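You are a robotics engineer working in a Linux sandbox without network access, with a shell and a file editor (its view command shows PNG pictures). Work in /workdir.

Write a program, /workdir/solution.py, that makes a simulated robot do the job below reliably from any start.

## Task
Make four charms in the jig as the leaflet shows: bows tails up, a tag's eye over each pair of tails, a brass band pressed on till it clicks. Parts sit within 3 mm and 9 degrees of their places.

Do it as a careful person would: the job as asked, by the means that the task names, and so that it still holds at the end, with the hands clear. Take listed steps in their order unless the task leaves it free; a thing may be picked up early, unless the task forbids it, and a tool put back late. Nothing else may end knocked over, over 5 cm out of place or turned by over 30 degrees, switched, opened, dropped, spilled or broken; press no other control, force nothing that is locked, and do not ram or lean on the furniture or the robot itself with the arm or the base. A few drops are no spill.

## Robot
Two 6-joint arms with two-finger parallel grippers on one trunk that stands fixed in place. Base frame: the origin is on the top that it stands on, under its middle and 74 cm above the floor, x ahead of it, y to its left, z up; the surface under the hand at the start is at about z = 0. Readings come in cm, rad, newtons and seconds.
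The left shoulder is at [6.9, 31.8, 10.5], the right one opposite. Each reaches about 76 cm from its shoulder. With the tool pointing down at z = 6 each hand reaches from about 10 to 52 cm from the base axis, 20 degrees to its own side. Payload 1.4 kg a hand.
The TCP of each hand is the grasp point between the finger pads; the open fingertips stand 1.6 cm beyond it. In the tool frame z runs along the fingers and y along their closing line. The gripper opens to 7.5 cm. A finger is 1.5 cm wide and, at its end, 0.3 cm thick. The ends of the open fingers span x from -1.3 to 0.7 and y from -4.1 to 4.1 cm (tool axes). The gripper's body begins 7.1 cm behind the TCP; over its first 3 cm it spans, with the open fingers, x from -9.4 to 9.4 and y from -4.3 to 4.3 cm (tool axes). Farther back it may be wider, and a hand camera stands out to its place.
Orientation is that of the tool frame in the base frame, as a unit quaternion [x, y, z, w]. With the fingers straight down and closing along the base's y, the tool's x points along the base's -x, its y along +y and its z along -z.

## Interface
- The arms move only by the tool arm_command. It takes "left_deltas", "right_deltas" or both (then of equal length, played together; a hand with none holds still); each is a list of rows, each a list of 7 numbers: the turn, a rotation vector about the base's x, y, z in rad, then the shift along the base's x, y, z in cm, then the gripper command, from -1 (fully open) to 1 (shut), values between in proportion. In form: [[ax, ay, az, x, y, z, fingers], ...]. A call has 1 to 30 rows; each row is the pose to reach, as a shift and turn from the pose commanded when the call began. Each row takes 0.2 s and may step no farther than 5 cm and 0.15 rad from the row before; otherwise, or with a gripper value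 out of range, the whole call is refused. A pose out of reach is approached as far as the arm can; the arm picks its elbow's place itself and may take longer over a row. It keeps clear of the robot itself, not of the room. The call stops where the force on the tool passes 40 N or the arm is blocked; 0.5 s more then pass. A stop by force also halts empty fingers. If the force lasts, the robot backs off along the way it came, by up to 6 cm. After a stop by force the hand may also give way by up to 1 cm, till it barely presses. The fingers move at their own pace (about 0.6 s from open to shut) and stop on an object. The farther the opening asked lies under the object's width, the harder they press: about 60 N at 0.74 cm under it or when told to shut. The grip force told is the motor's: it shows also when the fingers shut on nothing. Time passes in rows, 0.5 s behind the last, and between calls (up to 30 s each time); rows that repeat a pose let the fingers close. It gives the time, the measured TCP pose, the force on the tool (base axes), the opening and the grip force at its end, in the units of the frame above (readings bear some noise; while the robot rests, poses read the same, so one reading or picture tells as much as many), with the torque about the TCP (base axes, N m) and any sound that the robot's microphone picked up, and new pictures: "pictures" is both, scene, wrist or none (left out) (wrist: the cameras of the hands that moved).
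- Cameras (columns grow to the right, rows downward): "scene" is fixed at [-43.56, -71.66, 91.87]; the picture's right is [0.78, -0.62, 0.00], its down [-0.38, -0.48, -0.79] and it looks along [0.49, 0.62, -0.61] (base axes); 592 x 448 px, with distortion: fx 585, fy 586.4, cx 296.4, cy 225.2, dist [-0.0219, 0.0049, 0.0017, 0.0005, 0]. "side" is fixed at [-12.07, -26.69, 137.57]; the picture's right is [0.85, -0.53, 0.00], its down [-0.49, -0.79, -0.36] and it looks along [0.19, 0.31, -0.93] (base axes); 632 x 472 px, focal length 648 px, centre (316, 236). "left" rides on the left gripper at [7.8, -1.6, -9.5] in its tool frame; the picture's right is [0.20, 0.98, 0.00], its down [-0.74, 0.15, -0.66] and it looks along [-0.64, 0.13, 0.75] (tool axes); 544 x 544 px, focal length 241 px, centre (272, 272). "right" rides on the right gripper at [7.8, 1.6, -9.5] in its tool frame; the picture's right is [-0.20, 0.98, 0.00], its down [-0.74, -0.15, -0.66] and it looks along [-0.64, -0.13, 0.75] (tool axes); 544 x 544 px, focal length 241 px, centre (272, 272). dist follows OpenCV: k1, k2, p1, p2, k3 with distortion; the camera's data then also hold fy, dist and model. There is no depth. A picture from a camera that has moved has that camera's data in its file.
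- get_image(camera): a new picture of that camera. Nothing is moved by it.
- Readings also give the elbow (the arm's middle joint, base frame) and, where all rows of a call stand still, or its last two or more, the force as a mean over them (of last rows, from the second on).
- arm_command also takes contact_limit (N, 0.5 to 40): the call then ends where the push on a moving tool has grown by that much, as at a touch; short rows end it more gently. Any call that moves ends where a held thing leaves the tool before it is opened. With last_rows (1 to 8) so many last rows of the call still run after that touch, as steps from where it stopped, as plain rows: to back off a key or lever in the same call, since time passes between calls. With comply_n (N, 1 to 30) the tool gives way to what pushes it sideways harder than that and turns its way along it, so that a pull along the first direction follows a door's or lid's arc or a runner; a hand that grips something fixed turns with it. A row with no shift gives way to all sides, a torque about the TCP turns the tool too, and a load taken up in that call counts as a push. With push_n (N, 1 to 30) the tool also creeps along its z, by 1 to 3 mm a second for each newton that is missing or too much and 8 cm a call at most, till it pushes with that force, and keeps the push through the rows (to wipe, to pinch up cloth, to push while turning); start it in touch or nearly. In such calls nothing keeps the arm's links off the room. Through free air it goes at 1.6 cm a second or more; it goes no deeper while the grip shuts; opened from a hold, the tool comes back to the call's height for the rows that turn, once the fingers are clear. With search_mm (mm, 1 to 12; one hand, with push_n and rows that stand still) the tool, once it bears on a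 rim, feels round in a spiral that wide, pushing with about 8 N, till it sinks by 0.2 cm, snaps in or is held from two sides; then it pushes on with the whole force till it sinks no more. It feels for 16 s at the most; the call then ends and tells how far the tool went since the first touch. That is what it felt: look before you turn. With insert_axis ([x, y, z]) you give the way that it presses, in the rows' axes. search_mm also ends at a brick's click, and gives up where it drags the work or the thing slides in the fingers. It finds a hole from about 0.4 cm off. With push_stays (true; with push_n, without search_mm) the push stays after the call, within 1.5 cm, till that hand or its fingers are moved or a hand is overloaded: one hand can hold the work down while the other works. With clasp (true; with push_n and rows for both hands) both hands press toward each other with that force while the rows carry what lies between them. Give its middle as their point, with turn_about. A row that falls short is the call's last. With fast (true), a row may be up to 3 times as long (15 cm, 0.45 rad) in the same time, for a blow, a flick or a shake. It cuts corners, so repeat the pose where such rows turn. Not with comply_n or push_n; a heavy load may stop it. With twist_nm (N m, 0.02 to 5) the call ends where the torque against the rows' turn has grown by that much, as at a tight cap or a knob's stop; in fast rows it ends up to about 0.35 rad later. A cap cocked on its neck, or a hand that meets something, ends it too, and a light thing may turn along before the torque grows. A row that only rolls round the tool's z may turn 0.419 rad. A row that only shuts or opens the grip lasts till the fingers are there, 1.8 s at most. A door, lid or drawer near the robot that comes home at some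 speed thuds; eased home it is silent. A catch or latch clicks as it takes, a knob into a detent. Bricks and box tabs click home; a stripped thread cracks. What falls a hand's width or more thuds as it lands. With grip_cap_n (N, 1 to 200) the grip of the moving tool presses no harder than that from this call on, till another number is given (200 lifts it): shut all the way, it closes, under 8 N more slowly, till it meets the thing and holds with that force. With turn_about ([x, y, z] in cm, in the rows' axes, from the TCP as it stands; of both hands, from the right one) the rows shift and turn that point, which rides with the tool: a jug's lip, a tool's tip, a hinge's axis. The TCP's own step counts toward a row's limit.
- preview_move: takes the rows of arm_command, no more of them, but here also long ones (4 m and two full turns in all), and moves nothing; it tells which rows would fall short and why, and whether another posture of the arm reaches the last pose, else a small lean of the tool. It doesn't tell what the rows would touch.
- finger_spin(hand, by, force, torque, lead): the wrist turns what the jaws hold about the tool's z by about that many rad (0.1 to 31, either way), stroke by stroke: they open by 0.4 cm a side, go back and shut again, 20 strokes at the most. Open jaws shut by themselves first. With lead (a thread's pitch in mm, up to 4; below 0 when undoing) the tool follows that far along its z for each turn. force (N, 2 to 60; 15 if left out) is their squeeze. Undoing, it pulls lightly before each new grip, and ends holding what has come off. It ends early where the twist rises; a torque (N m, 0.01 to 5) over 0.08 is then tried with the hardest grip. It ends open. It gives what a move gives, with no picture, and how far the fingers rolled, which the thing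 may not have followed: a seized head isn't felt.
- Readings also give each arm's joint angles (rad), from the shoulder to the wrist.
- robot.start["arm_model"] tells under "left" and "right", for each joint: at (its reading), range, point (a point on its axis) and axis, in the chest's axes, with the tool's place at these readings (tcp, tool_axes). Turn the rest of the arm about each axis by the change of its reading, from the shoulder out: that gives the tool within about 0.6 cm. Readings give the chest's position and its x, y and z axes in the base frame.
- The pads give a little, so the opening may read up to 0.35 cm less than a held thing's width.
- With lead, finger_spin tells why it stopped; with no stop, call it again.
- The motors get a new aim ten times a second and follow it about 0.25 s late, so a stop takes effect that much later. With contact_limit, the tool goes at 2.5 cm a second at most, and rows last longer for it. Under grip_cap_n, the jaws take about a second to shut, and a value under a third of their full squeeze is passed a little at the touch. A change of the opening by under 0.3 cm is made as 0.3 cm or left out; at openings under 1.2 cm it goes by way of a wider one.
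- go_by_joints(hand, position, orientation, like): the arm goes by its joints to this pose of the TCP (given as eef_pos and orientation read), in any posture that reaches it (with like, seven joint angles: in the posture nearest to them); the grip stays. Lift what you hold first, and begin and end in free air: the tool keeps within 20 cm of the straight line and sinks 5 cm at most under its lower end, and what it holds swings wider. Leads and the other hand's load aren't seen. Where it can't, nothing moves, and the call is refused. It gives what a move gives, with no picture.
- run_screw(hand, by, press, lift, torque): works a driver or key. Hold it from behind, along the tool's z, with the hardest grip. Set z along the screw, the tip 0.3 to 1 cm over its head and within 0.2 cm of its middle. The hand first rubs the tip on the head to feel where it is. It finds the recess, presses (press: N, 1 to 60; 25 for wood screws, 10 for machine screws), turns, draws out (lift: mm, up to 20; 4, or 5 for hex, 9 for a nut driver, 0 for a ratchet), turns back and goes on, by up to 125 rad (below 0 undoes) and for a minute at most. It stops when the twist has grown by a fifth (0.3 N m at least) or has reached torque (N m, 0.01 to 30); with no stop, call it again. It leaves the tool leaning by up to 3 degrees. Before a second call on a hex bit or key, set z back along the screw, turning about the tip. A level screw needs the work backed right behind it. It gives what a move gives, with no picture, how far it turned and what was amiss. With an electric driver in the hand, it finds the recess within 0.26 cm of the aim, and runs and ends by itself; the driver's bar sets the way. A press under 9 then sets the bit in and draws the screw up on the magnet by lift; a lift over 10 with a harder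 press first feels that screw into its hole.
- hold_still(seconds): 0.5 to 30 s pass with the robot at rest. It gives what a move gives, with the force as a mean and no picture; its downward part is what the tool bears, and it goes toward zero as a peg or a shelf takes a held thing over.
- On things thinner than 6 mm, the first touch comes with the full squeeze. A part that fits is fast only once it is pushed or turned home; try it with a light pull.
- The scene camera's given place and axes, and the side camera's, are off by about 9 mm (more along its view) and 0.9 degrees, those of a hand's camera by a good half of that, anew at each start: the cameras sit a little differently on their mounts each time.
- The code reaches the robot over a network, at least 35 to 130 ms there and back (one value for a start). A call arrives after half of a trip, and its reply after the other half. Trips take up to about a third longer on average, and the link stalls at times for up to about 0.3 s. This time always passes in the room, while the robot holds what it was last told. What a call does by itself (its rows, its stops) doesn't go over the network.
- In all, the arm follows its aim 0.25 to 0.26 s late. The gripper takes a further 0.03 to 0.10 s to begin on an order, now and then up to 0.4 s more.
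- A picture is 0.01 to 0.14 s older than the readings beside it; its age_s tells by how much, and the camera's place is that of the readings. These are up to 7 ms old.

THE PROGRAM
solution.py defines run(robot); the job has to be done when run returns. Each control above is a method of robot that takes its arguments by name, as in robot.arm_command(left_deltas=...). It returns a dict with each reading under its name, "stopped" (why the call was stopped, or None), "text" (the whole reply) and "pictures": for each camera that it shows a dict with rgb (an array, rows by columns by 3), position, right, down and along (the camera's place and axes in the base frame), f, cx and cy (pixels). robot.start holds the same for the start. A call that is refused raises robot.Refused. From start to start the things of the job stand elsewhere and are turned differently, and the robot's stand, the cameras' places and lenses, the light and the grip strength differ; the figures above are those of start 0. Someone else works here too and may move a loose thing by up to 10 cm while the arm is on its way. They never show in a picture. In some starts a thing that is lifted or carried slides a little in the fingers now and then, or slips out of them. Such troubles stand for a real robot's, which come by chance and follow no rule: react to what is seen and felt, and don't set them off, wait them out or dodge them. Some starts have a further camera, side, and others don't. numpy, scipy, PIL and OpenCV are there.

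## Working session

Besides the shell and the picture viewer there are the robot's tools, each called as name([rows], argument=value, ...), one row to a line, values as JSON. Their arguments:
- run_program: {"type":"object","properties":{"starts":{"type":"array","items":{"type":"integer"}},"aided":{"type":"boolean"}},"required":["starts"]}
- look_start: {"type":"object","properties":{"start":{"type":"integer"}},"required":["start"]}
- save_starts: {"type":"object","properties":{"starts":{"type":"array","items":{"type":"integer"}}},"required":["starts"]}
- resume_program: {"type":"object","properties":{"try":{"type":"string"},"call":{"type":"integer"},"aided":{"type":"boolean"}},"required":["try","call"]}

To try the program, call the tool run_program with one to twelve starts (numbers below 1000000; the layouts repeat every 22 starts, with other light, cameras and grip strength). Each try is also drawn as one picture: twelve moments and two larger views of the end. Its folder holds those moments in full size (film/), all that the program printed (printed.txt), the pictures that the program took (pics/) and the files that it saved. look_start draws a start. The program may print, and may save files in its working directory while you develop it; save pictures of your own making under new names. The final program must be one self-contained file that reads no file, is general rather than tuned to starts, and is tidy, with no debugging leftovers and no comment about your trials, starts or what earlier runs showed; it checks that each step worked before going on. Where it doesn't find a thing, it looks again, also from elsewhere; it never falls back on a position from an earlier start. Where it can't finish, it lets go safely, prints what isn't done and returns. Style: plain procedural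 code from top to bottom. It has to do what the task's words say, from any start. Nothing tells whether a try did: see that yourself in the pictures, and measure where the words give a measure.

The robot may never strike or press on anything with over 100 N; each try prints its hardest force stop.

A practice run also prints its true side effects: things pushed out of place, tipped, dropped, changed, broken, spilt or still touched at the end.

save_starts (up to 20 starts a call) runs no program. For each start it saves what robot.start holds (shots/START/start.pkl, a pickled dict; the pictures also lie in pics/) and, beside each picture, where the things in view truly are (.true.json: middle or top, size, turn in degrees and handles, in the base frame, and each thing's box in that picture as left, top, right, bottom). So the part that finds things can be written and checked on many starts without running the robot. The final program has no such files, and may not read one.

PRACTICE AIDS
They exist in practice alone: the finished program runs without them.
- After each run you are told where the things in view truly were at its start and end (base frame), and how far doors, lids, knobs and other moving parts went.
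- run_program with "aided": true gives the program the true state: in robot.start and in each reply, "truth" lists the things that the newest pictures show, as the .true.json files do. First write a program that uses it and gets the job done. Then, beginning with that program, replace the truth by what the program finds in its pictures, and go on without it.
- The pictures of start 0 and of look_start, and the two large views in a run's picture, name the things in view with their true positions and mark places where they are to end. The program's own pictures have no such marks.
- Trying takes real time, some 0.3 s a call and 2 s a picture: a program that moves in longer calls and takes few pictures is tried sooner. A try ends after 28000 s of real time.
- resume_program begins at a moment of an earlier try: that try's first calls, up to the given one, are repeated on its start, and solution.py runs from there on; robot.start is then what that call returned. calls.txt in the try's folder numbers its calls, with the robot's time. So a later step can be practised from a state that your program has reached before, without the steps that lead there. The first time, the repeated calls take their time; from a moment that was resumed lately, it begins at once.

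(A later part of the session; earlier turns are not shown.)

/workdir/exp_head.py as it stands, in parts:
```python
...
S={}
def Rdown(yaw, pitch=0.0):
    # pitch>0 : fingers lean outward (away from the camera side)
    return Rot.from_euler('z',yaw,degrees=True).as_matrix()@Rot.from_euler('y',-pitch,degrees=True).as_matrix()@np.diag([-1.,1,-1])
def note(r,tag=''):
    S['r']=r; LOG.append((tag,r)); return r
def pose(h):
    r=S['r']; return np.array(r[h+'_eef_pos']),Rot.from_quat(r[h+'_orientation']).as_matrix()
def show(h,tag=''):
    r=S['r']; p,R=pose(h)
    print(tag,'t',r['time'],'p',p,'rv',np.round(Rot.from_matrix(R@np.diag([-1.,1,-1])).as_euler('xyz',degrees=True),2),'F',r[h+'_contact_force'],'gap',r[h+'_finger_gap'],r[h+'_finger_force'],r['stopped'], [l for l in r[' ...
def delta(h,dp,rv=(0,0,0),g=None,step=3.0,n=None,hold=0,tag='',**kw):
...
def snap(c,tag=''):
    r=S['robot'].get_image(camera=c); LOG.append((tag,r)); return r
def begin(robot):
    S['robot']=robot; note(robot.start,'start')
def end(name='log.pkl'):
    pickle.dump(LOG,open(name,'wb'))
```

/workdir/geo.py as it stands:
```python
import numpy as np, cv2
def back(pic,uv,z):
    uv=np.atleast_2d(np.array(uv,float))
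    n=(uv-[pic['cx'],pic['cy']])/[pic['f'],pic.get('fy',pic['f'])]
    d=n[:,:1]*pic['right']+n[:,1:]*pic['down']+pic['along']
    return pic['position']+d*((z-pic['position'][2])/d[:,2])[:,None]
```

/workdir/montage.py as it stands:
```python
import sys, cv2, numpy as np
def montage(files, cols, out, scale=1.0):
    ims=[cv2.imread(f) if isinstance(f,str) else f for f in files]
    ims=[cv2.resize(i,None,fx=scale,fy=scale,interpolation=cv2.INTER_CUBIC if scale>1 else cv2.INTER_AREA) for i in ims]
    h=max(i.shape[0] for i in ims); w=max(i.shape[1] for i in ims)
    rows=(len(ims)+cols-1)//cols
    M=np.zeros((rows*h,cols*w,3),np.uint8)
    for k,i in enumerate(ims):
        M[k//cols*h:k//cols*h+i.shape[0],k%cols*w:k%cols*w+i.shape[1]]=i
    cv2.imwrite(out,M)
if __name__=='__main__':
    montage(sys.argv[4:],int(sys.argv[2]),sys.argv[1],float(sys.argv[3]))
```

run_program(starts=[18])

```text
start 18: the program ran to its end; ended at 69 s after 62 calls; force stops 0; side effects: none; picture: runs/005_start18/film.png
truly, at the start (base frame, cm): stiff-tailed bow middle [19.8, 36.3, 2.8], turned -107.0 degrees; blank tag middle [34.2, -18.1, 2.0], turned -16.0 degrees; stiff-tailed bow middle [17.7, 29.4, 2.8], turned -107.0 degrees; blank tag middle [33.0, -22.3, 2.0], turned -16.0 degrees; stiff-tailed bow middle [25.9, 34.4, 2.8], turned -107.0 degrees; blank tag middle [31.8, -26.5, 2.0], turned -16.0 degrees; stiff-tailed bow middle [23.8, 27.5, 2.8], turned -107.0 degrees; blank tag middle [30.6, -30.8, 2.0], turned -16.0 degrees; brass crimp band middle [30.0, -12.4, 0.5], turned 81.0 degrees; brass crimp band middle [25.9, -9.2, 1.3], turned 10.0 degrees; brass crimp band middle [16.2, 11.2, 0.5], turned 9.0 degrees; brass crimp band middle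 [17.6, -21.2, 0.5], turned 174.0 degrees; tag rest middle [35.3, -25.2, 0.9], turned -106.0 degrees; leaflet middle [49.9, 12.3, 13.3], turned -107.0 degrees; bow holder middle [21.8, 31.9, 0.8], turned -107.0 degrees; box of crimp bands middle [63.6, -39.0, 4.0], turned -96.0 degrees
truly, at the end (base frame, cm): stiff-tailed bow middle [19.8, 36.3, 2.8], turned -107.0 degrees; blank tag middle [34.0, -17.6, 2.0], turned -16.0 degrees; stiff-tailed bow middle [17.7, 29.4, 2.8], turned -107.0 degrees; blank tag middle [33.0, -22.3, 2.0], turned -16.0 degrees; stiff-tailed bow middle [25.9, 34.4, 2.8], turned -107.0 degrees; blank tag middle [31.8, -26.6, 2.0], turned -16.0 degrees; stiff-tailed bow middle [23.3, 27.6, 2.8], turned -107.0 degrees; blank tag middle [30.6, -30.8, 2.0], turned -16.0 degrees; brass crimp band middle [30.0, -12.4, 0.5], turned 81.0 degrees; brass crimp band middle [25.9, -9.2, 1.3], turned 10.0 degrees; brass crimp band middle [16.2, 11.2, 0.5], turned 9.0 degrees; brass crimp band middle [17.6, -21.2, 0.5], turned 174.0 degrees; bow holder middle [21.8, 31.9, 0.8], turned -107.0 degrees; leaflet middle [33.6, 43.4, 6.3], turned -125.0 degrees; tag rest middle [35.3, -25.3, 0.9], turned -106.0 degrees
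117
tagc2 t 45.4 p [ 36.51 -24.92   5.74] rv [  0.16 -59.95 -95.14] F [-1.3, 0.5, -0.8] gap 7.5 0.0 None ["left joints allow a turn about the tool's z of: [1.571, -2.443]"]
dt 1.7135334014892578 2.4264419078826904
unreachable tagd_m [38, -19, 6] 8.198070310265303
unreachable  [30, 0, 16] 7.579468500892334
grip1 t 50.2 p [ 36.16 -23.72  10.07] rv [ -1.94 -57.99 -96.72] F [0.6, 7.4, -0.9] gap 7.5 0.0 None ['left hand out of reach, approached as far as the arm can: row 1 (row 1: the arm would meet the other arm; short by 2.6 cm and 0.07 rad)', "left joints allow a turn about the tool's z of: [0.0, -2.443]"]
dt 2.147902250289917 2.4917802810668945
grip2r t 51.7 p [ 27.19 -26.12  12.59] rv [-4.59 -3.22 -8.6 ] F [4.8, -13.1, 2.6] gap 2.17 0.0 None ['right hand out of reach, approached as far as the arm can: row 1 (row 1: the arm would meet the other arm; short by 0.3 cm and 0.122 rad)', "right joints allow a turn about the tool's z of: [1.745, 0.0]"]
dt 2.420790910720825 3.8377318382263184
grip3r t 53.4 p [ 27.12 -25.93  12.61] rv [-4.82 -3.24 -8.59] F [5.4, -11.4, 2.5] gap 1.16 0.0 None ['right hand out of reach, approached as far as the arm can: row 1 (row 1: the arm would meet the other arm; short by 0.2 cm and 0.122 rad)', "right joints allow a turn about the tool's z of: [1.745, 0.0]"]
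dt 2.1491146087646484 3.3530986309051514
unreachable  [15, 55, 18] 0.44414680084823
bowc t 62.5 p [23.48  6.58 16.98] rv [ -0.96 -26.3   61.31] F [-0.3, -9.3, -1.5] gap 7.5 0.1 None ['right hand out of reach, approached as far as the arm can: row 1 (row 1: the arm would meet the other arm; short by 2.9 cm and 0.07 rad)', "right joints allow a turn about the tool's z of: [0.0, -2.094]"]
dt 1.7339062690734863 3.1043500900268555
bowc2 t 65.6 p [23.47  6.59 16.97] rv [ -1.05 -26.16  61.48] F [-0.3, -9.7, -0.2] gap 7.5 0.0 None ['right hand out of reach, approached as far as the arm can: row 1 (row 1: the arm would meet the other arm; short by 2.9 cm and 0.087 rad)', "right joints allow a turn about the tool's z of: [0.0, -2.094]"]
dt 1.6436967849731445 2.5006587505340576
bowc3 t 68.8 p [23.47  6.6  16.97] rv [ -1.05 -26.16  61.48] F [-1.3, -8.8, 0.0] gap 7.5 0.0 None ['right hand out of reach, approached as far as the arm can: row 1 (row 1: the arm would meet the other arm; short by 3.0 cm and 0.105 rad)', "right joints allow a turn about the tool's z of: [0.0, -2.094]"]
dt 2.214825391769409 2.514420747756958
unreachable  [23.56055377 34.5755508  11.70459162] 0.11396209824880746
```

View /workdir/runs/005_start18/film.png

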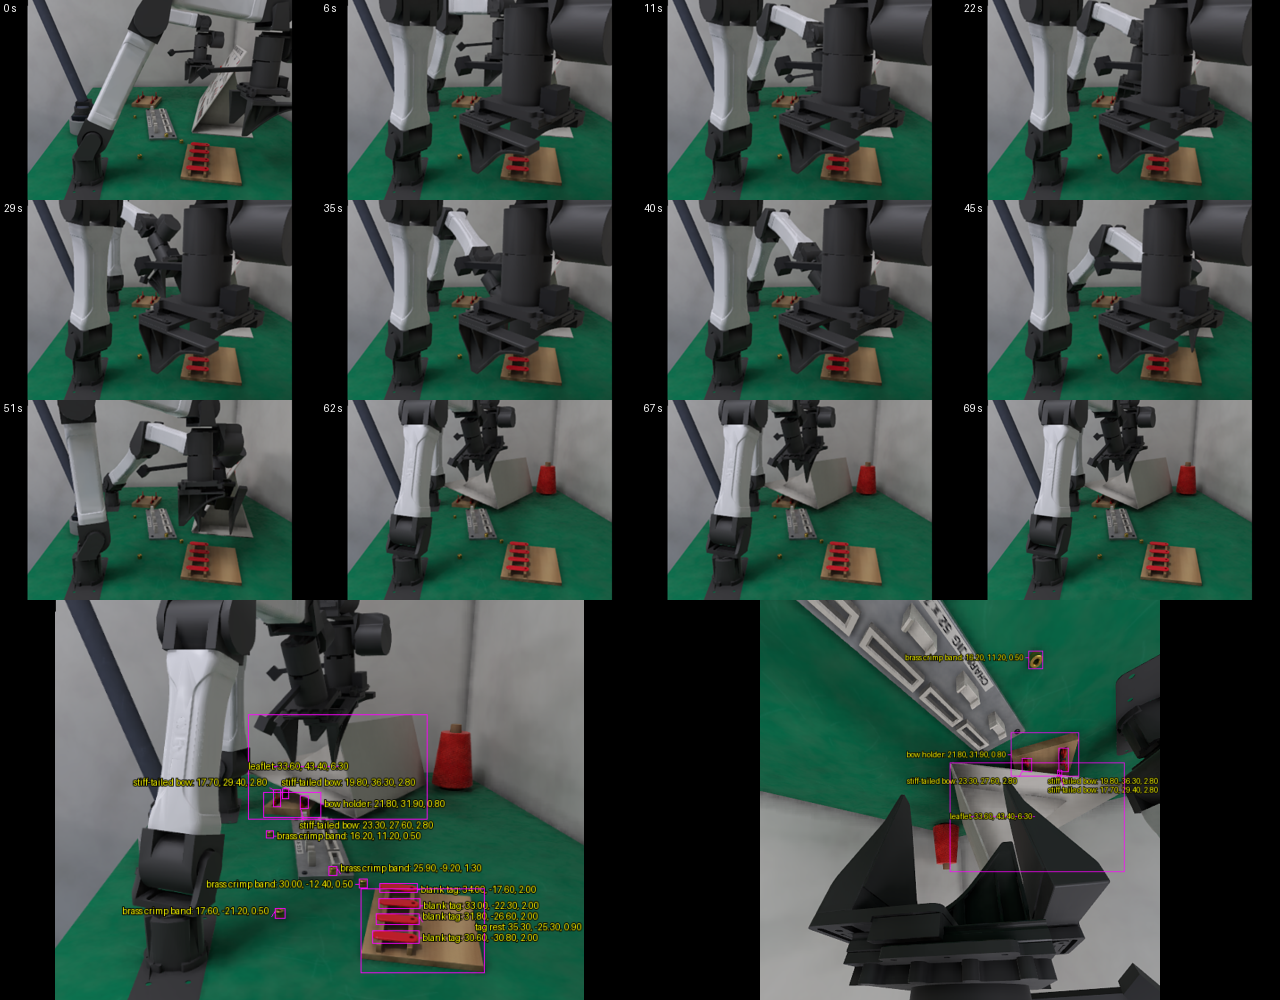

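```bash
cd /workdir; cut -c1-200 runs/005_start18/printed.txt | sed 's/\["left joints.*//' | head -36; ls runs/005_start18/pics/*png | tr '\n' ' '
```

```text
jig0 t 6.5 p [27.01  3.93 15.91] rv [ 0.02 -0.34 -8.26] F [-0.9, 1.2, -0.9] gap 7.5 0.1 None 
dt 5.091176986694336 2.8963005542755127
jig1 t 8.3 p [26.93  3.98  8.91] rv [-0.12  0.11 -7.68] F [2.3, -2.8, 0.7] gap 7.5 0.1 None 
dt 2.1208980083465576 2.3441598415374756
jig2 t 10.9 p [29.04 -3.09  7.01] rv [ -0.14 -10.21 -50.39] F [-3.0, 3.2, -0.9] gap 7.5 0.0 None 
dt 3.4228272438049316 2.358069658279419
jig3 t 14.2 p [28.08 12.02  7.03] rv [-0.13 -0.09 20.28] F [2.2, -1.5, 0.3] gap 7.5 0.1 None 
dt 5.289142608642578 2.6634857654571533
jig4 t 16.5 p [28.1  -2.97  4.89] rv [-0.02  0.23 -8.14] F [-0.6, 2.5, -0.9] gap 7.5 0.0 None 
dt 3.679469347000122 2.243216037750244
jig5 t 18.3 p [30.    2.    5.95] rv [ 0.23  0.02 -8.26] F [1.5, -2.2, -0.8] gap 7.5 0.0 None 
dt 2.5467138290405273 2.4393410682678223
jig6 t 20.6 p [30.03  4.04  9.08] rv [  0.04 -25.1  -30.05] F [-3.2, 2.8, -2.7] gap 7.5 0.1 None 
dt 2.6906018257141113 2.0790867805480957
jig7 t 23.2 p [23.95  3.99  8.97] rv [-0.11 10.   -7.84] F [-3.8, 3.0, -2.0] gap 7.5 0.1 None 
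dt 3.371934175491333 2.8873062133789062
jig8 t 27.0 p [22.    3.98  8.97] rv [-1.000e-01  2.300e-01 -1.003e+02] F [1.5, -1.9, 1.3] gap 7.5 0.1 None 
dt 5.1896374225616455 2.2768025398254395
jigc t 31.9 p [29.93 -9.47  4.93] rv [ -0.18 -49.65 -59.94] F [-2.3, 4.0, -0.3] gap 7.5 0.1 None 
dt 1.6249206066131592 2.4631435871124268
bandc t 35.6 p [ 32.35 -14.49   3.4 ] rv [  0.08 -45.13 -50.11] F [2.2, -2.5, 6.6] gap 7.5 0.0 None 
dt 1.9142656326293945 2.935029983520508
bandc2 t 39.1 p [ 36.83 -16.51   4.72] rv [ -2.16 -52.66 -37.91] F [-2.4, 3.3, 4.0] gap 7.5 0.1 None 
dt 2.44301700592041 3.375965118408203
unreachable  [ 40.90543788 -24.66249305   7.52111365] 0.17360542058969228
tagc t 42.2 p [ 40.84 -24.56   3.73] rv [  0.41 -44.91 -60.29] F [-8.4, 11.9, -0.2] gap 7.5 0.1 None 
dt 4.95423436164856 3.201378583908081
unreachable  [ 40.90543788 -24.66249305   8.52111365] 0.5782132759303117
tagc2 t 45.4 p [ 36.51 -24.92   5.74] rv [  0.16 -59.95 -95.14] F [-1.3, 0.5, -0.8] gap 7.5 0.0 None 
dt 1.7135334014892578 2.4264419078826904
unreachable tagd_m [38, -19, 6] 8.198070310265303
unreachable  [30, 0, 16] 7.579468500892334
grip1 t 50.2 p [ 36.16 -23.72  10.07] rv [ -1.94 -57.99 -96.72] F [0.6, 7.4, -0.9] gap 7.5 0.0 None ['left hand out of reach, approached as far as the arm can: row 1 (row 1: the arm would meet the oth
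dt 2.147902250289917 2.4917802810668945
grip2r t 51.7 p [ 27.19 -26.12  12.59] rv [-4.59 -3.22 -8.6 ] F [4.8, -13.1, 2.6] gap 2.17 0.0 None ['right hand out of reach, approached as far as the arm can: row 1 (row 1: the arm would meet the ot
dt 2.420790910720825 3.8377318382263184
runs/005_start18/pics/000_left.png runs/005_start18/pics/000_right.png runs/005_start18/pics/000_scene.png runs/005_start18/pics/000_side.png runs/005_start18/pics/005_left.png runs/005_start18/pics/007_left.png runs/005_start18/pics/009_left.png runs/005_start18/pics/012_left.png runs/005_start18/pics/014_left.png runs/005_start18/pics/017_left.png runs/005_start18/pics/019_left.png runs/005_start18/pics/022_left.png runs/005_start18/pics/024_left.png runs/005_start18/pics/029_left.png runs/005_start18/pics/034_left.png runs/005_start18/pics/038_left.png runs/005_start18/pics/042_left.png runs/005_start18/pics/045_left.png runs/005_start18/pics/050_left.png runs/005_start18/pics/053_right.png runs/005_start18/pics/054_left.png runs/005_start18/pics/056_right.png runs/005_start18/pics/057_left.png runs/005_start18/pics/065_right.png runs/005_start18/pics/069_right.png runs/005_start18/pics/074_right.png 
```

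```bash
cd /workdir; python3 montage.py v/a.png 3 1.2 runs/005_start18/pics/{029,034,038,042,045,024}_left.png
```

```text
(no output)
```

View /workdir/v/a.png

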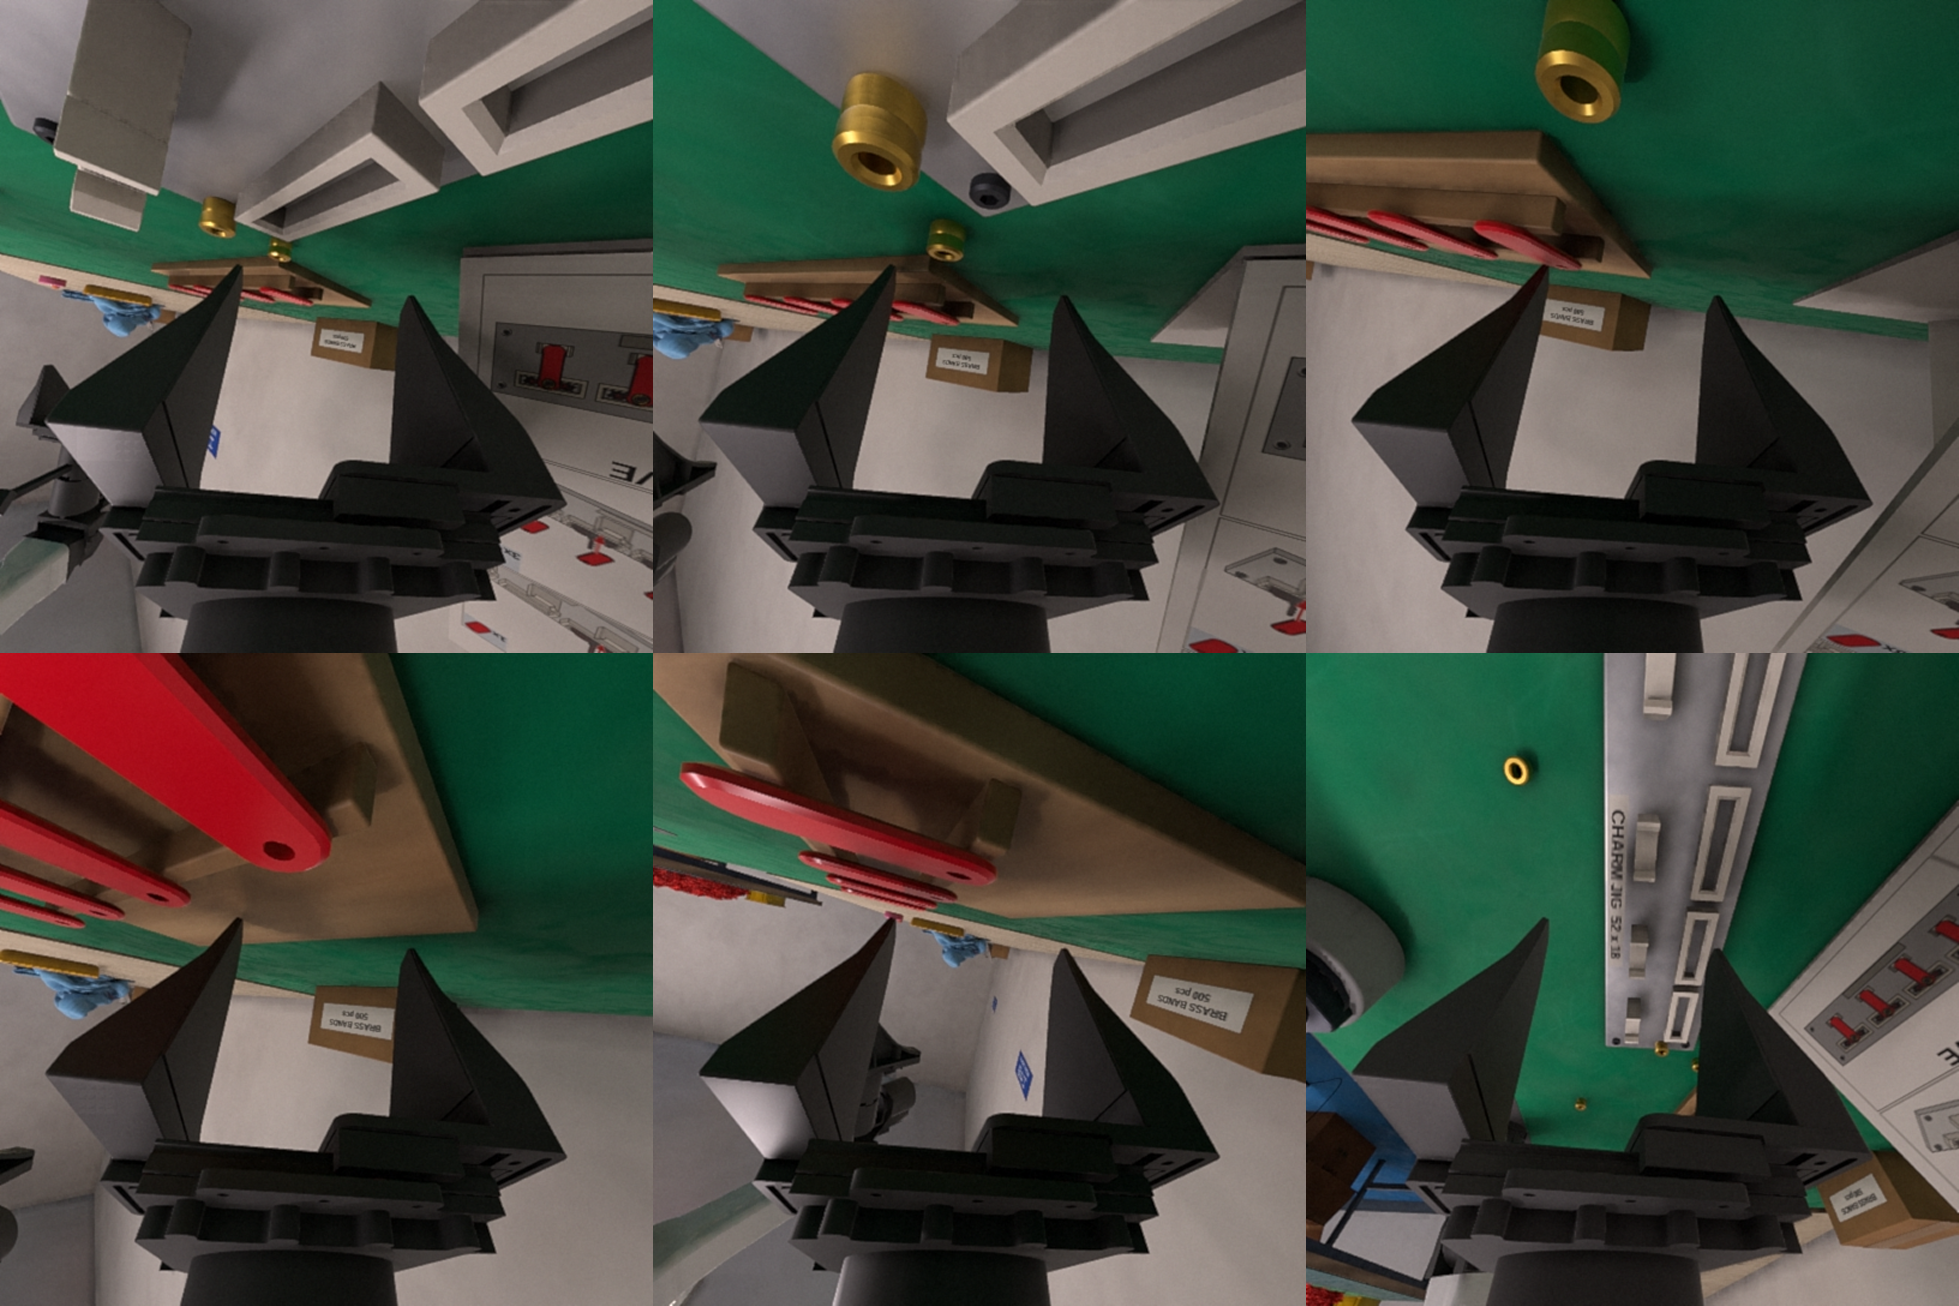

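```bash
cd /workdir; cat >> geo.py <<'E'
def proj(pic,P):
    d=np.array(P,float)-pic['position']
    z=d@pic['along']
    return np.stack([pic['cx']+pic['f']*(d@pic['right'])/z,pic['cy']+pic.get('fy',pic['f'])*(d@pic['down'])/z],-1)
def ortho(pic,x0,x1,y0,y1,z,s):
    X,Y=np.meshgrid(x1-np.arange(int((x1-x0)*s))/s,y1-np.arange(int((y1-y0)*s))/s,indexing='ij')
    uv=proj(pic,np.stack([X,Y,0*X+z],-1)).astype(np.float32)
    return cv2.remap(pic['rgb'][...,::-1],uv[...,0],uv[...,1],cv2.INTER_CUBIC)
def zoom(rgb,u0,v0,u1,v1,s,grid=10):
    im=cv2.resize(np.ascontiguousarray(rgb[v0:v1,u0:u1,::-1]),None,fx=s,fy=s,interpolation=cv2.INTER_CUBIC)
    if grid:
        for u in range((u0//grid+1)*grid,u1,grid):
            x=int((u-u0+.5)*s); cv2.line(im,(x,0),(x,8),(0,255,255),1)
            if u%(grid*2)==0: cv2.putText(im,str(u),(x-12,20),0,.4,(0,255,255),1)
        for v in range((v0//grid+1)*grid,v1,grid):
            y=int((v-v0+.5)*s); cv2.line(im,(0,y),(8,y),(0,255,255),1)
            if v%(grid*2)==0: cv2.putText(im,str(v),(10,y+4),0,.4,(0,255,255),1)
    return im
E
python3 -c "
import pickle;from geo import *
L=dict(pickle.load(open('runs/005_start18/log.pkl','rb')))
a=zoom(L['jig1']['pictures']['left']['rgb'],0,0,544,220,3.4)
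b=zoom(L['jig4']['pictures']['left']['rgb'],0,0,544,240,3.4)
cv2.imwrite('v/a.png',np.vstack([a,b]))"
```

```text
(no output)
```

View /workdir/v/a.png

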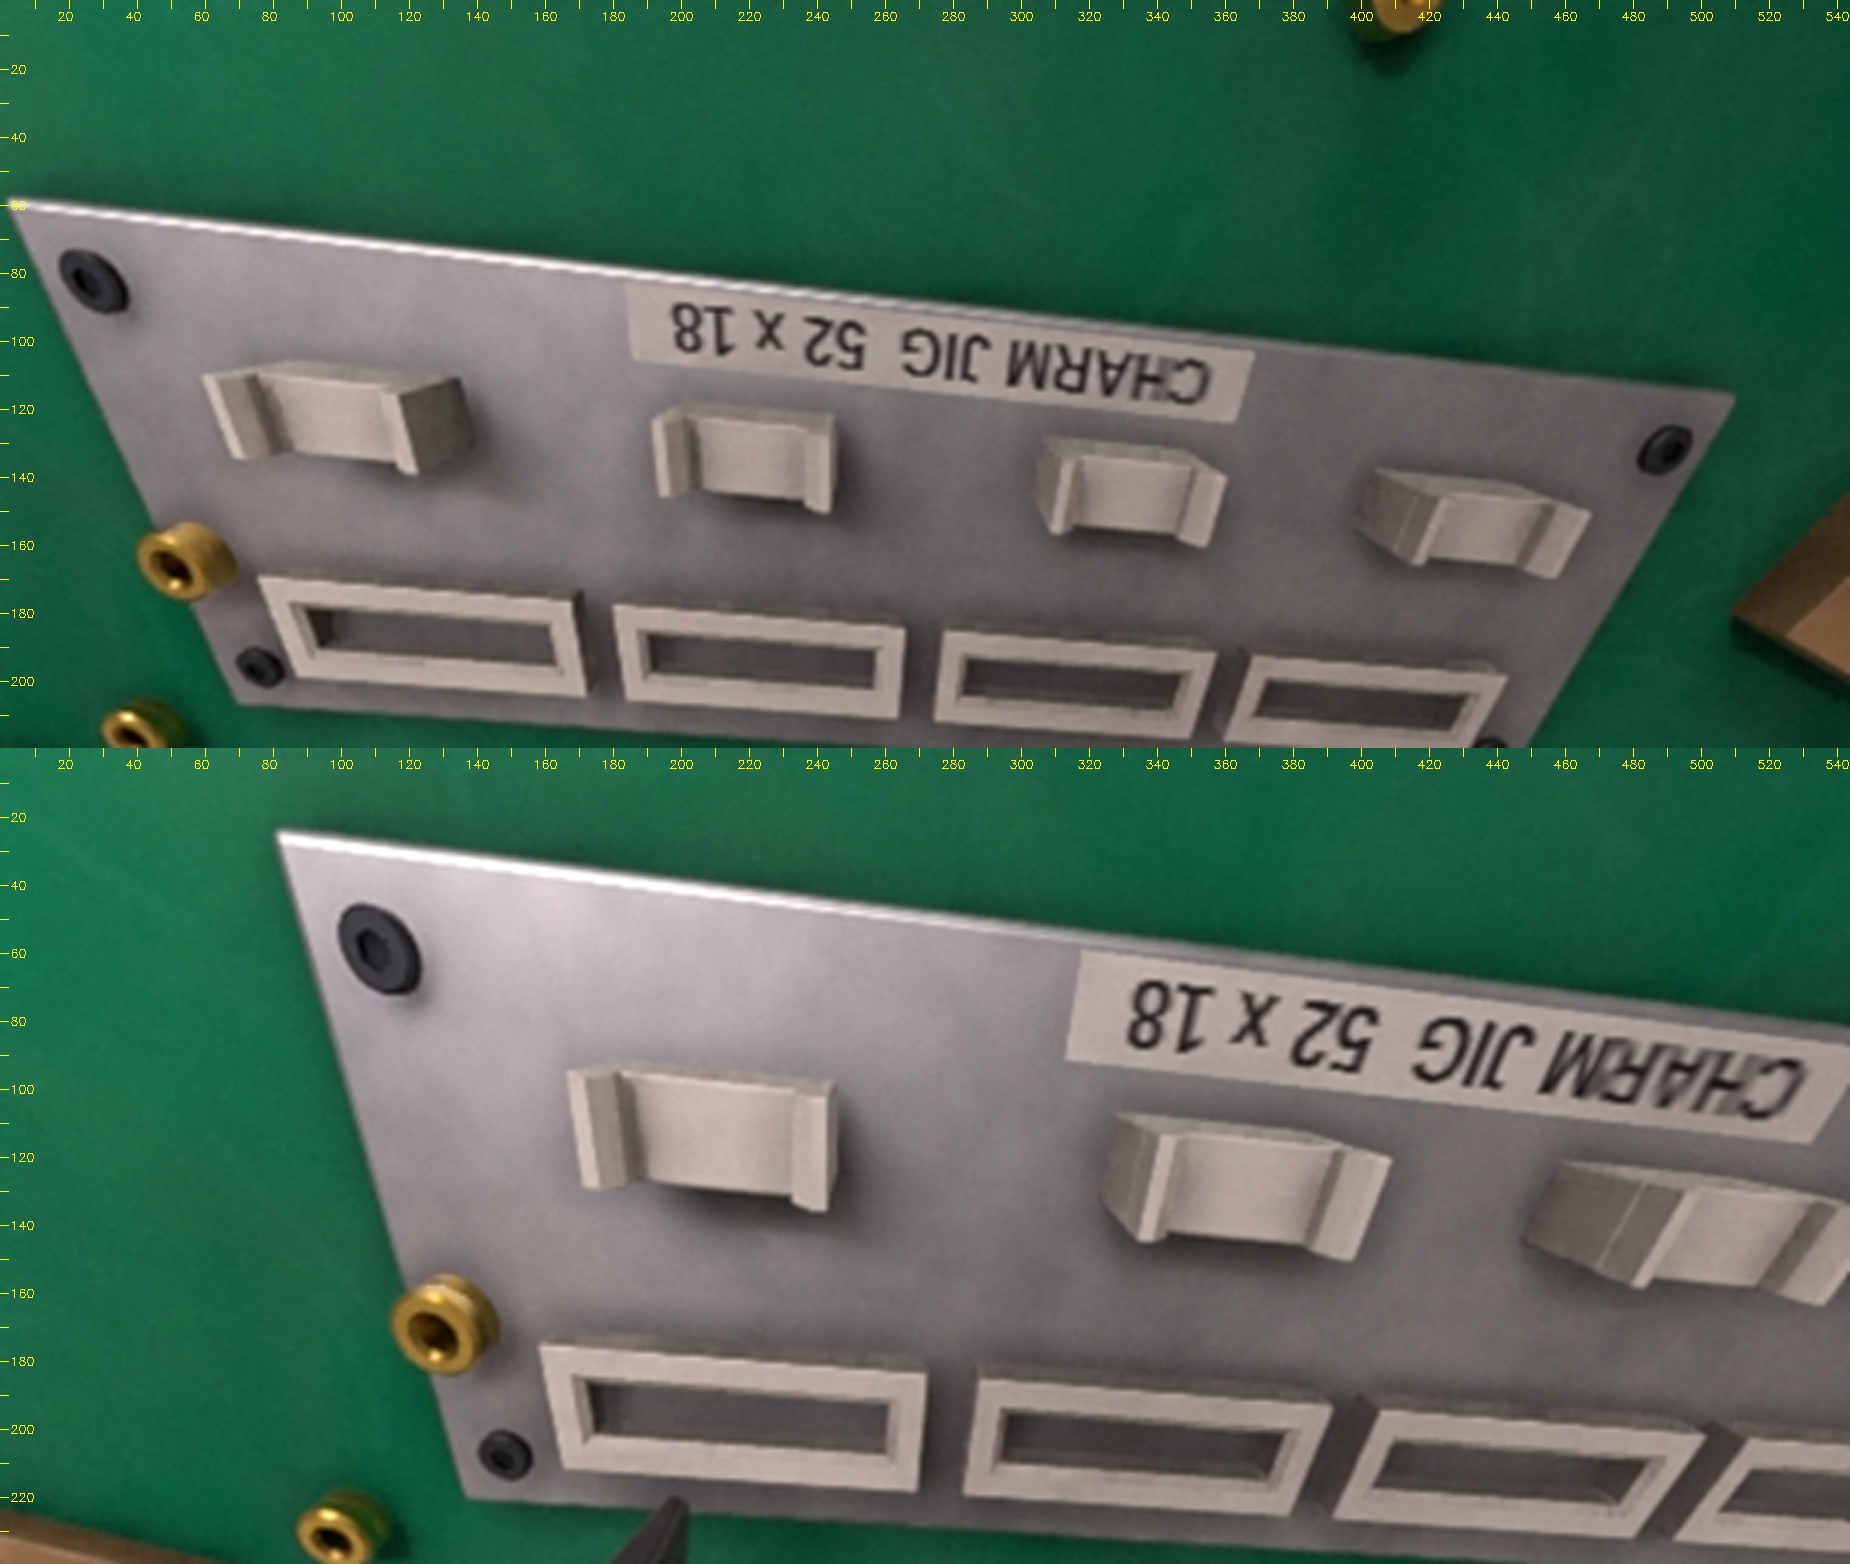

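```bash
cd /workdir; cat > ba0.py <<'E'
import pickle;from geo import *
from scipy.optimize import least_squares
from scipy.spatial.transform import Rotation as Rot
np.set_printoptions(precision=3,suppress=True,linewidth=160)
L=dict(pickle.load(open('runs/005_start18/log.pkl','rb')))
names='PX PY SX SY SZ pitch px pw pl pz iw il sx sw sl sz lx0 lx1 ly'.split()
x0=[4.3,15,3.4,14,.95,6.6,2,1,2.9,1.6,.55,2.5,-1.6,.5,1.3,3,-4.2,-3,5]
def pts(m):
    g=dict(zip(names,m)); globals().update(g)
    def pk(k,a,b): return (px+a*pw,(k-1.5)*pitch+b*pl,pz)
    def pi(k,a,b): return (px+a*iw,(k-1.5)*pitch+b*il,pz)
    def sd(k,a,b): return (sx+a*sw,(k-1.5)*pitch+b*sl,sz)
    A=[((-PX,-PY,.8),(8,199)),((-PX,PY,.8),(1735,395)),((PX,-PY,.8),(240,703)),((-SX,-SY,SZ),(92,281)),((-SX,SY,SZ),(1668,450)),((SX,-SY,SZ),(258,668)),
     (pk(0,-1,-1),(258,577)),(pk(0,-1,1),(575,600)),(pk(0,1,1),(587,696)),(pk(0,1,-1),(297,678)),
     (pi(0,-1,-1),(290,602)),(pi(0,-1,1),(549,620)),(pi(0,1,1),(555,670)),(pi(0,1,-1),(311,656)),
     (pk(1,-1,-1),(613,604)),(pk(1,-1,1),(905,626)),(pk(1,1,1),(898,717)),(pk(1,1,-1),(626,700)),
     (pk(2,-1,-1),(944,631)),(pk(2,-1,1),(1215,652)),(pk(2,1,1),(1190,738)),(pk(2,1,-1),(935,721)),(pk(3,-1,-1),(1253,655)),(pk(3,-1,1),(1506,676)),
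     (sd(0,-1,-1),(204,373)),(sd(0,1,-1),(232,459)),(sd(0,-1,1),(399,391)),(sd(0,1,1),(415,474)),(sd(3,-1,1),(1590,512)),(sd(3,1,1),(1555,578)),
     ((lx0,-ly,.8),(626,285)),((lx1,-ly,.8),(632,358)),((lx0,ly,.8),(1254,353)),((lx1,ly,.8),(1234,422))]
    B=[((-PX,-PY,.8),(277,831)),((PX,-PY,.8),(467,1497)),((-SX,-SY,SZ),(378,948)),((SX,-SY,SZ),(503,1455)),
     (pk(0,-1,-1),(541,1346)),(pk(0,-1,1),(926,1374)),(pk(0,1,1),(917,1492)),(pk(0,1,-1),(563,1468)),
     (pk(1,-1,-1),(980,1379)),(pk(1,-1,1),(1330,1405)),(pk(1,1,1),(1288,1515)),(pk(1,1,-1),(964,1494)),
     (pk(2,-1,-1),(1380,1410)),(pk(2,-1,1),(1704,1436)),(pk(2,1,1),(1634,1538)),(pk(2,1,-1),(1334,1519)),
     (sd(0,-1,-1),(568,1071)),(sd(0,1,-1),(583,1188)),(sd(0,-1,1),(830,1081)),(sd(0,1,1),(826,1210)),
     (sd(1,-1,-1),(1161,1133)),(sd(1,1,-1),(1140,1241)),(sd(1,-1,1),(1391,1157)),(sd(1,1,1),(1353,1260)),((lx0,-ly,.8),(1082,950)),((lx1,-ly,.8),(1065,1060)),((lx1,ly,.8),(1810,1143))]
    return [(np.array([a for a,b in A]),np.array([b for a,b in A])/3.4-.5),(np.array([a for a,b in B]),(np.array([b for a,b in B])-[0,748])/3.4-.5)]
pics=[L[k]['pictures']['left'] for k in ('jig1','jig4')]
def res(x):
    o=[]
    for i,(P,uv) in enumerate(pts(x[12:])):
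        W=Rot.from_rotvec(x[6*i:6*i+3]).apply(P)+x[6*i+3:6*i+6]
        o.append((proj(pics[i],W)-.5-uv).ravel())
    o.append([(x[13]-15)*100])
    return np.concatenate(o)
r=least_squares(res,[0,0,-.1,24.7,4.5,0]*2+x0)
print(r.x[:6],r.x[6:12],np.degrees(r.x[:3]),np.degrees(r.x[6:9])); print(dict(zip(names,np.round(r.x[12:],3).tolist()))); print(r.fun.std(),np.abs(r.fun).max())
E
python3 ba0.py
```

```text
[-0.034 -0.038 -0.024 24.453  3.943  0.028] [-0.037 -0.035 -0.029 24.244  4.029 -0.131] [-1.955 -2.158 -1.356] [-2.095 -1.997 -1.674]
{'PX': 4.204, 'PY': 15.0, 'SX': 3.262, 'SY': 14.124, 'SZ': 0.975, 'pitch': 6.663, 'px': 2.103, 'pw': 0.99, 'pl': 2.915, 'pz': 1.614, 'iw': 0.531, 'il': 2.441, 'sx': -1.874, 'sw': 0.572, 'sl': 1.403, 'sz': 3.267, 'lx0': -4.031, 'lx1': -2.954, 'ly': 5.55}
0.5597914067328894 3.8740915235387092
```

```bash
cd /workdir; cat > kin2.py <<'E'
BASE={'left':np.array([6.,30,10.5]),'right':np.array([6.,-30,10.5])}
UP,FORE,BEND,DROP=26.41,25.22,0.2402,7.4
WRIST=np.array([-4.4,0,-16.63])
LIM=np.array([[-2.58,2.58],[-1.536,2.059],[0.035,3.054],[-1.536,1.536],[0.035,3.107],[-2.059,2.059]])
def Ry(a): c,s=np.cos(a),np.sin(a); return np.array([[c,0,s],[0,1,0],[-s,0,c]])
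def Rz(a): c,s=np.cos(a),np.sin(a); return np.array([[c,-s,0],[s,c,0],[0,0,1]])
def Rx(a): c,s=np.cos(a),np.sin(a); return np.array([[1,0,0],[0,c,-s],[0,s,c]])
def fk(h,q):
    A=Rz(q[0]); z=np.array([0,0,1.])
    sh=BASE[h]+A@[2,0,0]
    el=sh+A@Ry(q[1])@z*UP
    j4=el+A@Ry(q[1]+q[2]-BEND)@z*FORE
    B=A@Ry(q[1]+q[2]+q[3]); w=j4+B@z*DROP
    R=B@Rx(np.pi/2-q[4])@Rz(q[5])
    return w-R@WRIST,R
def ik(h,p,R):
    w=p+R@WRIST-BASE[h]; q0=np.arctan2(w[1],w[0]); M=Rz(-q0)@R
    t=np.arctan2(M[0,2],M[2,2])%(2*np.pi); q4=np.pi/2+np.arcsin(M[1,2]); q5=np.arctan2(M[1,0],M[1,1])
    r=np.hypot(w[0],w[1])-2-DROP*np.sin(t); z=w[2]-DROP*np.cos(t)
    c=(r*r+z*z-UP**2-FORE**2)/(2*UP*FORE)
    if abs(c)>1: return None
    e=np.arccos(c); q1=np.arctan2(r,z)-np.arctan2(FORE*np.sin(e),UP+FORE*np.cos(e)); q2=e+BEND
    return np.array([q0,q1,q2,t-q1-q2,q4,q5])
def canon(h,q):
    q=np.array(q,float)[[0,1,3,4,5,6]]
    if h=='left': q=q*[-1,1,1,1,-1,-1]+[0,0,0,0,np.pi,0]
    return q
E
python3 - <<'E'
import pickle
exec(open('exp_head.py').read()); exec(open('kin2.py').read())
np.set_printoptions(precision=3,suppress=True,linewidth=160)
L=pickle.load(open('runs/005_start18/log.pkl','rb'))
for t,r in L[::7]:
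  for h in ('left','right'):
    if h+'_eef_pos' not in r: continue
    q=canon(h,r[h+'_joint angles']); p,R=fk(h,q); R0=Rot.from_quat(r[h+'_orientation']).as_matrix()
    print(h,p-r[h+'_eef_pos'],Rot.from_matrix(R@R0.T).as_rotvec(),ik(h,np.array(r[h+'_eef_pos']),R0)-q)
E
```

```text
left [0.005 0.162 0.013] [ 0.011 -0.001 -0.   ] [ 0.     0.     0.     0.    -0.011  0.001]
right [ 0.01  -0.163 -0.003] [-0.011  0.     0.   ] [-0.    -0.001  0.001 -0.001  0.011 -0.001]
left [-0.34  -0.211 -0.025] [-0.012  0.022 -0.006] [-0.    -0.002  0.002 -0.002  0.025 -0.002]
right [0.123 0.117 0.001] [ 0.005 -0.009 -0.   ] [-0.     0.002 -0.002  0.002 -0.01  -0.   ]
left [-0.066 -0.023 -0.005] [-0.002  0.005 -0.001] [-0.001 -0.001  0.    -0.001  0.005 -0.001]
right [0.13  0.113 0.   ] [ 0.006 -0.008 -0.   ] [-0.     0.001 -0.001  0.001 -0.01  -0.   ]
left [0.562 0.368 0.042] [ 0.013 -0.023  0.028] [-0.001  0.001 -0.001  0.001 -0.037  0.   ]
right [0.15  0.093 0.01 ] [ 0.005 -0.01  -0.   ] [ 0.     0.001 -0.001  0.002 -0.011 -0.   ]
left [-4.038 -2.114  0.119] [-0.097  0.173 -0.194] [-0.001 -0.    -0.001  0.003  0.278 -0.   ]
right [ 0.12   0.096 -0.031] [ 0.006 -0.008 -0.   ] [ 0.001  0.    -0.002  0.002 -0.011  0.001]
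left [ 0.873  0.617 -0.007] [ 0.026 -0.037  0.046] [ 0.     0.     0.    -0.002 -0.065  0.001]
right [ 0.15   0.086 -0.011] [ 0.006 -0.008 -0.   ] [ 0.    -0.001  0.     0.001 -0.011  0.   ]
left [15.071 13.86   1.659] [ 0.538 -0.705  0.98 ] [ 0.    -0.    -0.001  0.    -1.322  0.   ]
right [-0.609  3.089  0.279] [0.185 0.036 0.004] [-0.001 -0.     0.    -0.001 -0.188 -0.002]
left [-0.777 -1.179  0.035] [-0.072  0.047 -0.006] [-0.001  0.     0.001  0.     0.086 -0.   ]
right [-0.016  0.076 -0.008] [ 0.004  0.001 -0.001] [-0.    -0.    -0.     0.    -0.004 -0.001]
left [-1.927 -2.992  0.079] [-0.184  0.115 -0.013] [-0.002  0.002  0.001 -0.001  0.217 -0.002]
right [-1.426  0.669  0.078] [0.039 0.077 0.039] [ 0.     0.002 -0.001  0.002 -0.094 -0.003]
```

```bash
cd /workdir; sed -i 's/R=B@Rx(np.pi\/2-q\[4\])/R=B@Rx(q[4]-np.pi\/2)/; s/q4=np.pi\/2+np.arcsin/q4=np.pi\/2-np.arcsin/' kin2.py
cat > exp_plan.py <<'E'
CAM={'left':np.array([7.8,-1.6,-9.5]),'right':np.array([7.8,1.6,-9.5])}
def okq(q): return q is not None and (q>=LIM[:,0]).all() and (q<=LIM[:,1]).all()
def jgo(h,p,R,g=None,tag='',**kw):
    p0,R0=pose(h); q0=ik(h,p0,R0); q1=ik(h,np.array(p,float),R)
    if not okq(q1): print('unreachable',tag,p,q1); return None
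    n=1
    while True:
        P=[fk(h,q0+(q1-q0)*k/n) for k in range(n+1)]
        if all(np.linalg.norm(P[k+1][0]-P[k][0])<4.7 and Rot.from_matrix(P[k+1][1]@P[k][1].T).magnitude()<0.145 for k in range(n)): break
        n+=1
    if g is None: g=S.get('g'+h,-1)
    S['g'+h]=g
    rows=[[float(v) for v in list(Rot.from_matrix(Rk@R0.T).as_rotvec())+list(pk-p0)+[g]] for pk,Rk in P[1:]]
    return note(S['robot'].arm_command(**{h+'_deltas':rows},**kw),tag)
def view(h,T,d,az,pitch,off=12):
    R=Rdown(az,pitch); ray=R@np.array([-np.sin(np.radians(off)),0,np.cos(np.radians(off))])
    c=np.array(T)-d*ray
    return c-R@CAM[h],R
def shot(h,p,R,tag,**kw):
    if jgo(h,p,R,tag=tag,pictures='wrist',**kw) is None: return
    show(h,tag)
def close(h,T,d,az,pitch,tag,off=12):
    p,R=view(h,T,d,az,pitch,off)
    jgo(h,p+[0,0,4],R); shot(h,p,R,tag); jgo(h,p+[0,0,5],R)
E
cat > e3.py <<'E'
def run(robot):
    begin(robot)
    if robot.start['pictures']['scene']['position'][1]>-60:
        h='left'   # start 2
        jgo(h,[28,32,14],Rdown(0)); jgo(h,[28,52,14],Rdown(12))
        shot(h,[37,55,12],Rdown(12),'hold0'); shot(h,[31,50,7],Rdown(12),'hold1'); shot(h,[35.7,58.4,7],Rdown(50,10),'hold2')
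        shot(h,[33,55,9],Rdown(100,0),'hold3'); shot(h,[34,54,9],Rdown(-30,0),'hold4')
        jgo(h,[33,60,12],Rdown(20,40))
        close(h,[29.5,57.1,3],6,12,55,'bowc',18)
        close(h,[29.5,57.1,3],5.5,50,62,'bowc2',18)
        close(h,[31,50,3],5.5,100,55,'bowc3',18)
    else:
        jgo('left',[30,30,14],Rdown(0)); jgo('right',[30,-30,14],Rdown(0))
        jgo('right',[22,-8,12],Rdown(0)); 
        for k,g in enumerate((-1,-.5,0,.4,.7,1)):
            rows=[[0,0,0,0,0,0,g]]*3
            note(robot.arm_command(left_deltas=rows,right_deltas=rows,pictures='wrist'),'open%d'%k); show('left'); show('right')
        S['gleft']=1;S['gright']=0.3
        delta('right',[0,0,0],n=3)
        shot('left',[20,10,14],Rdown(-60,50),'grip0')
        for k,yaw in enumerate((30,75,120)):
            jgo('right',[27,-10,8],Rdown(yaw)); note(robot.hold_still(seconds=0.5),'st%d'%k); snap('left','grip%d'%(k+1))
    end()
E
cat exp_head.py kin2.py exp_plan.py e3.py > solution.py; python3 - <<'E'
exec(open('solution.py').read())
np.set_printoptions(precision=2,suppress=True,linewidth=160)
for a in (([29.5,57.1,3],6,12,55,18),([29.5,57.1,3],5.5,50,62,18),([31,50,3],5.5,100,55,18)):
    p,R=view('left',*a); q=ik('left',p,R); print(p,q,okq(q),p+R@CAM['left'])
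p=np.array([20,10,14]);R=Rdown(-60,50);print(okq(ik('left',p,R)),p+R@CAM['left'])
E
```

```text
[35.54 60.02  5.69] [0.98 0.16 2.17 0.01 2.18 0.51] True [23.89 55.91  4.75]
[32.54 63.21  6.38] [ 0.91  0.05  2.41 -0.4   1.6   0.02] True [26.02 52.95  3.96]
[28.21 56.61  5.55] [ 0.58  0.03  2.26  0.34  0.72 -0.93] True [31.91 44.82  4.61]
True [12.47 19.84 14.13]
```

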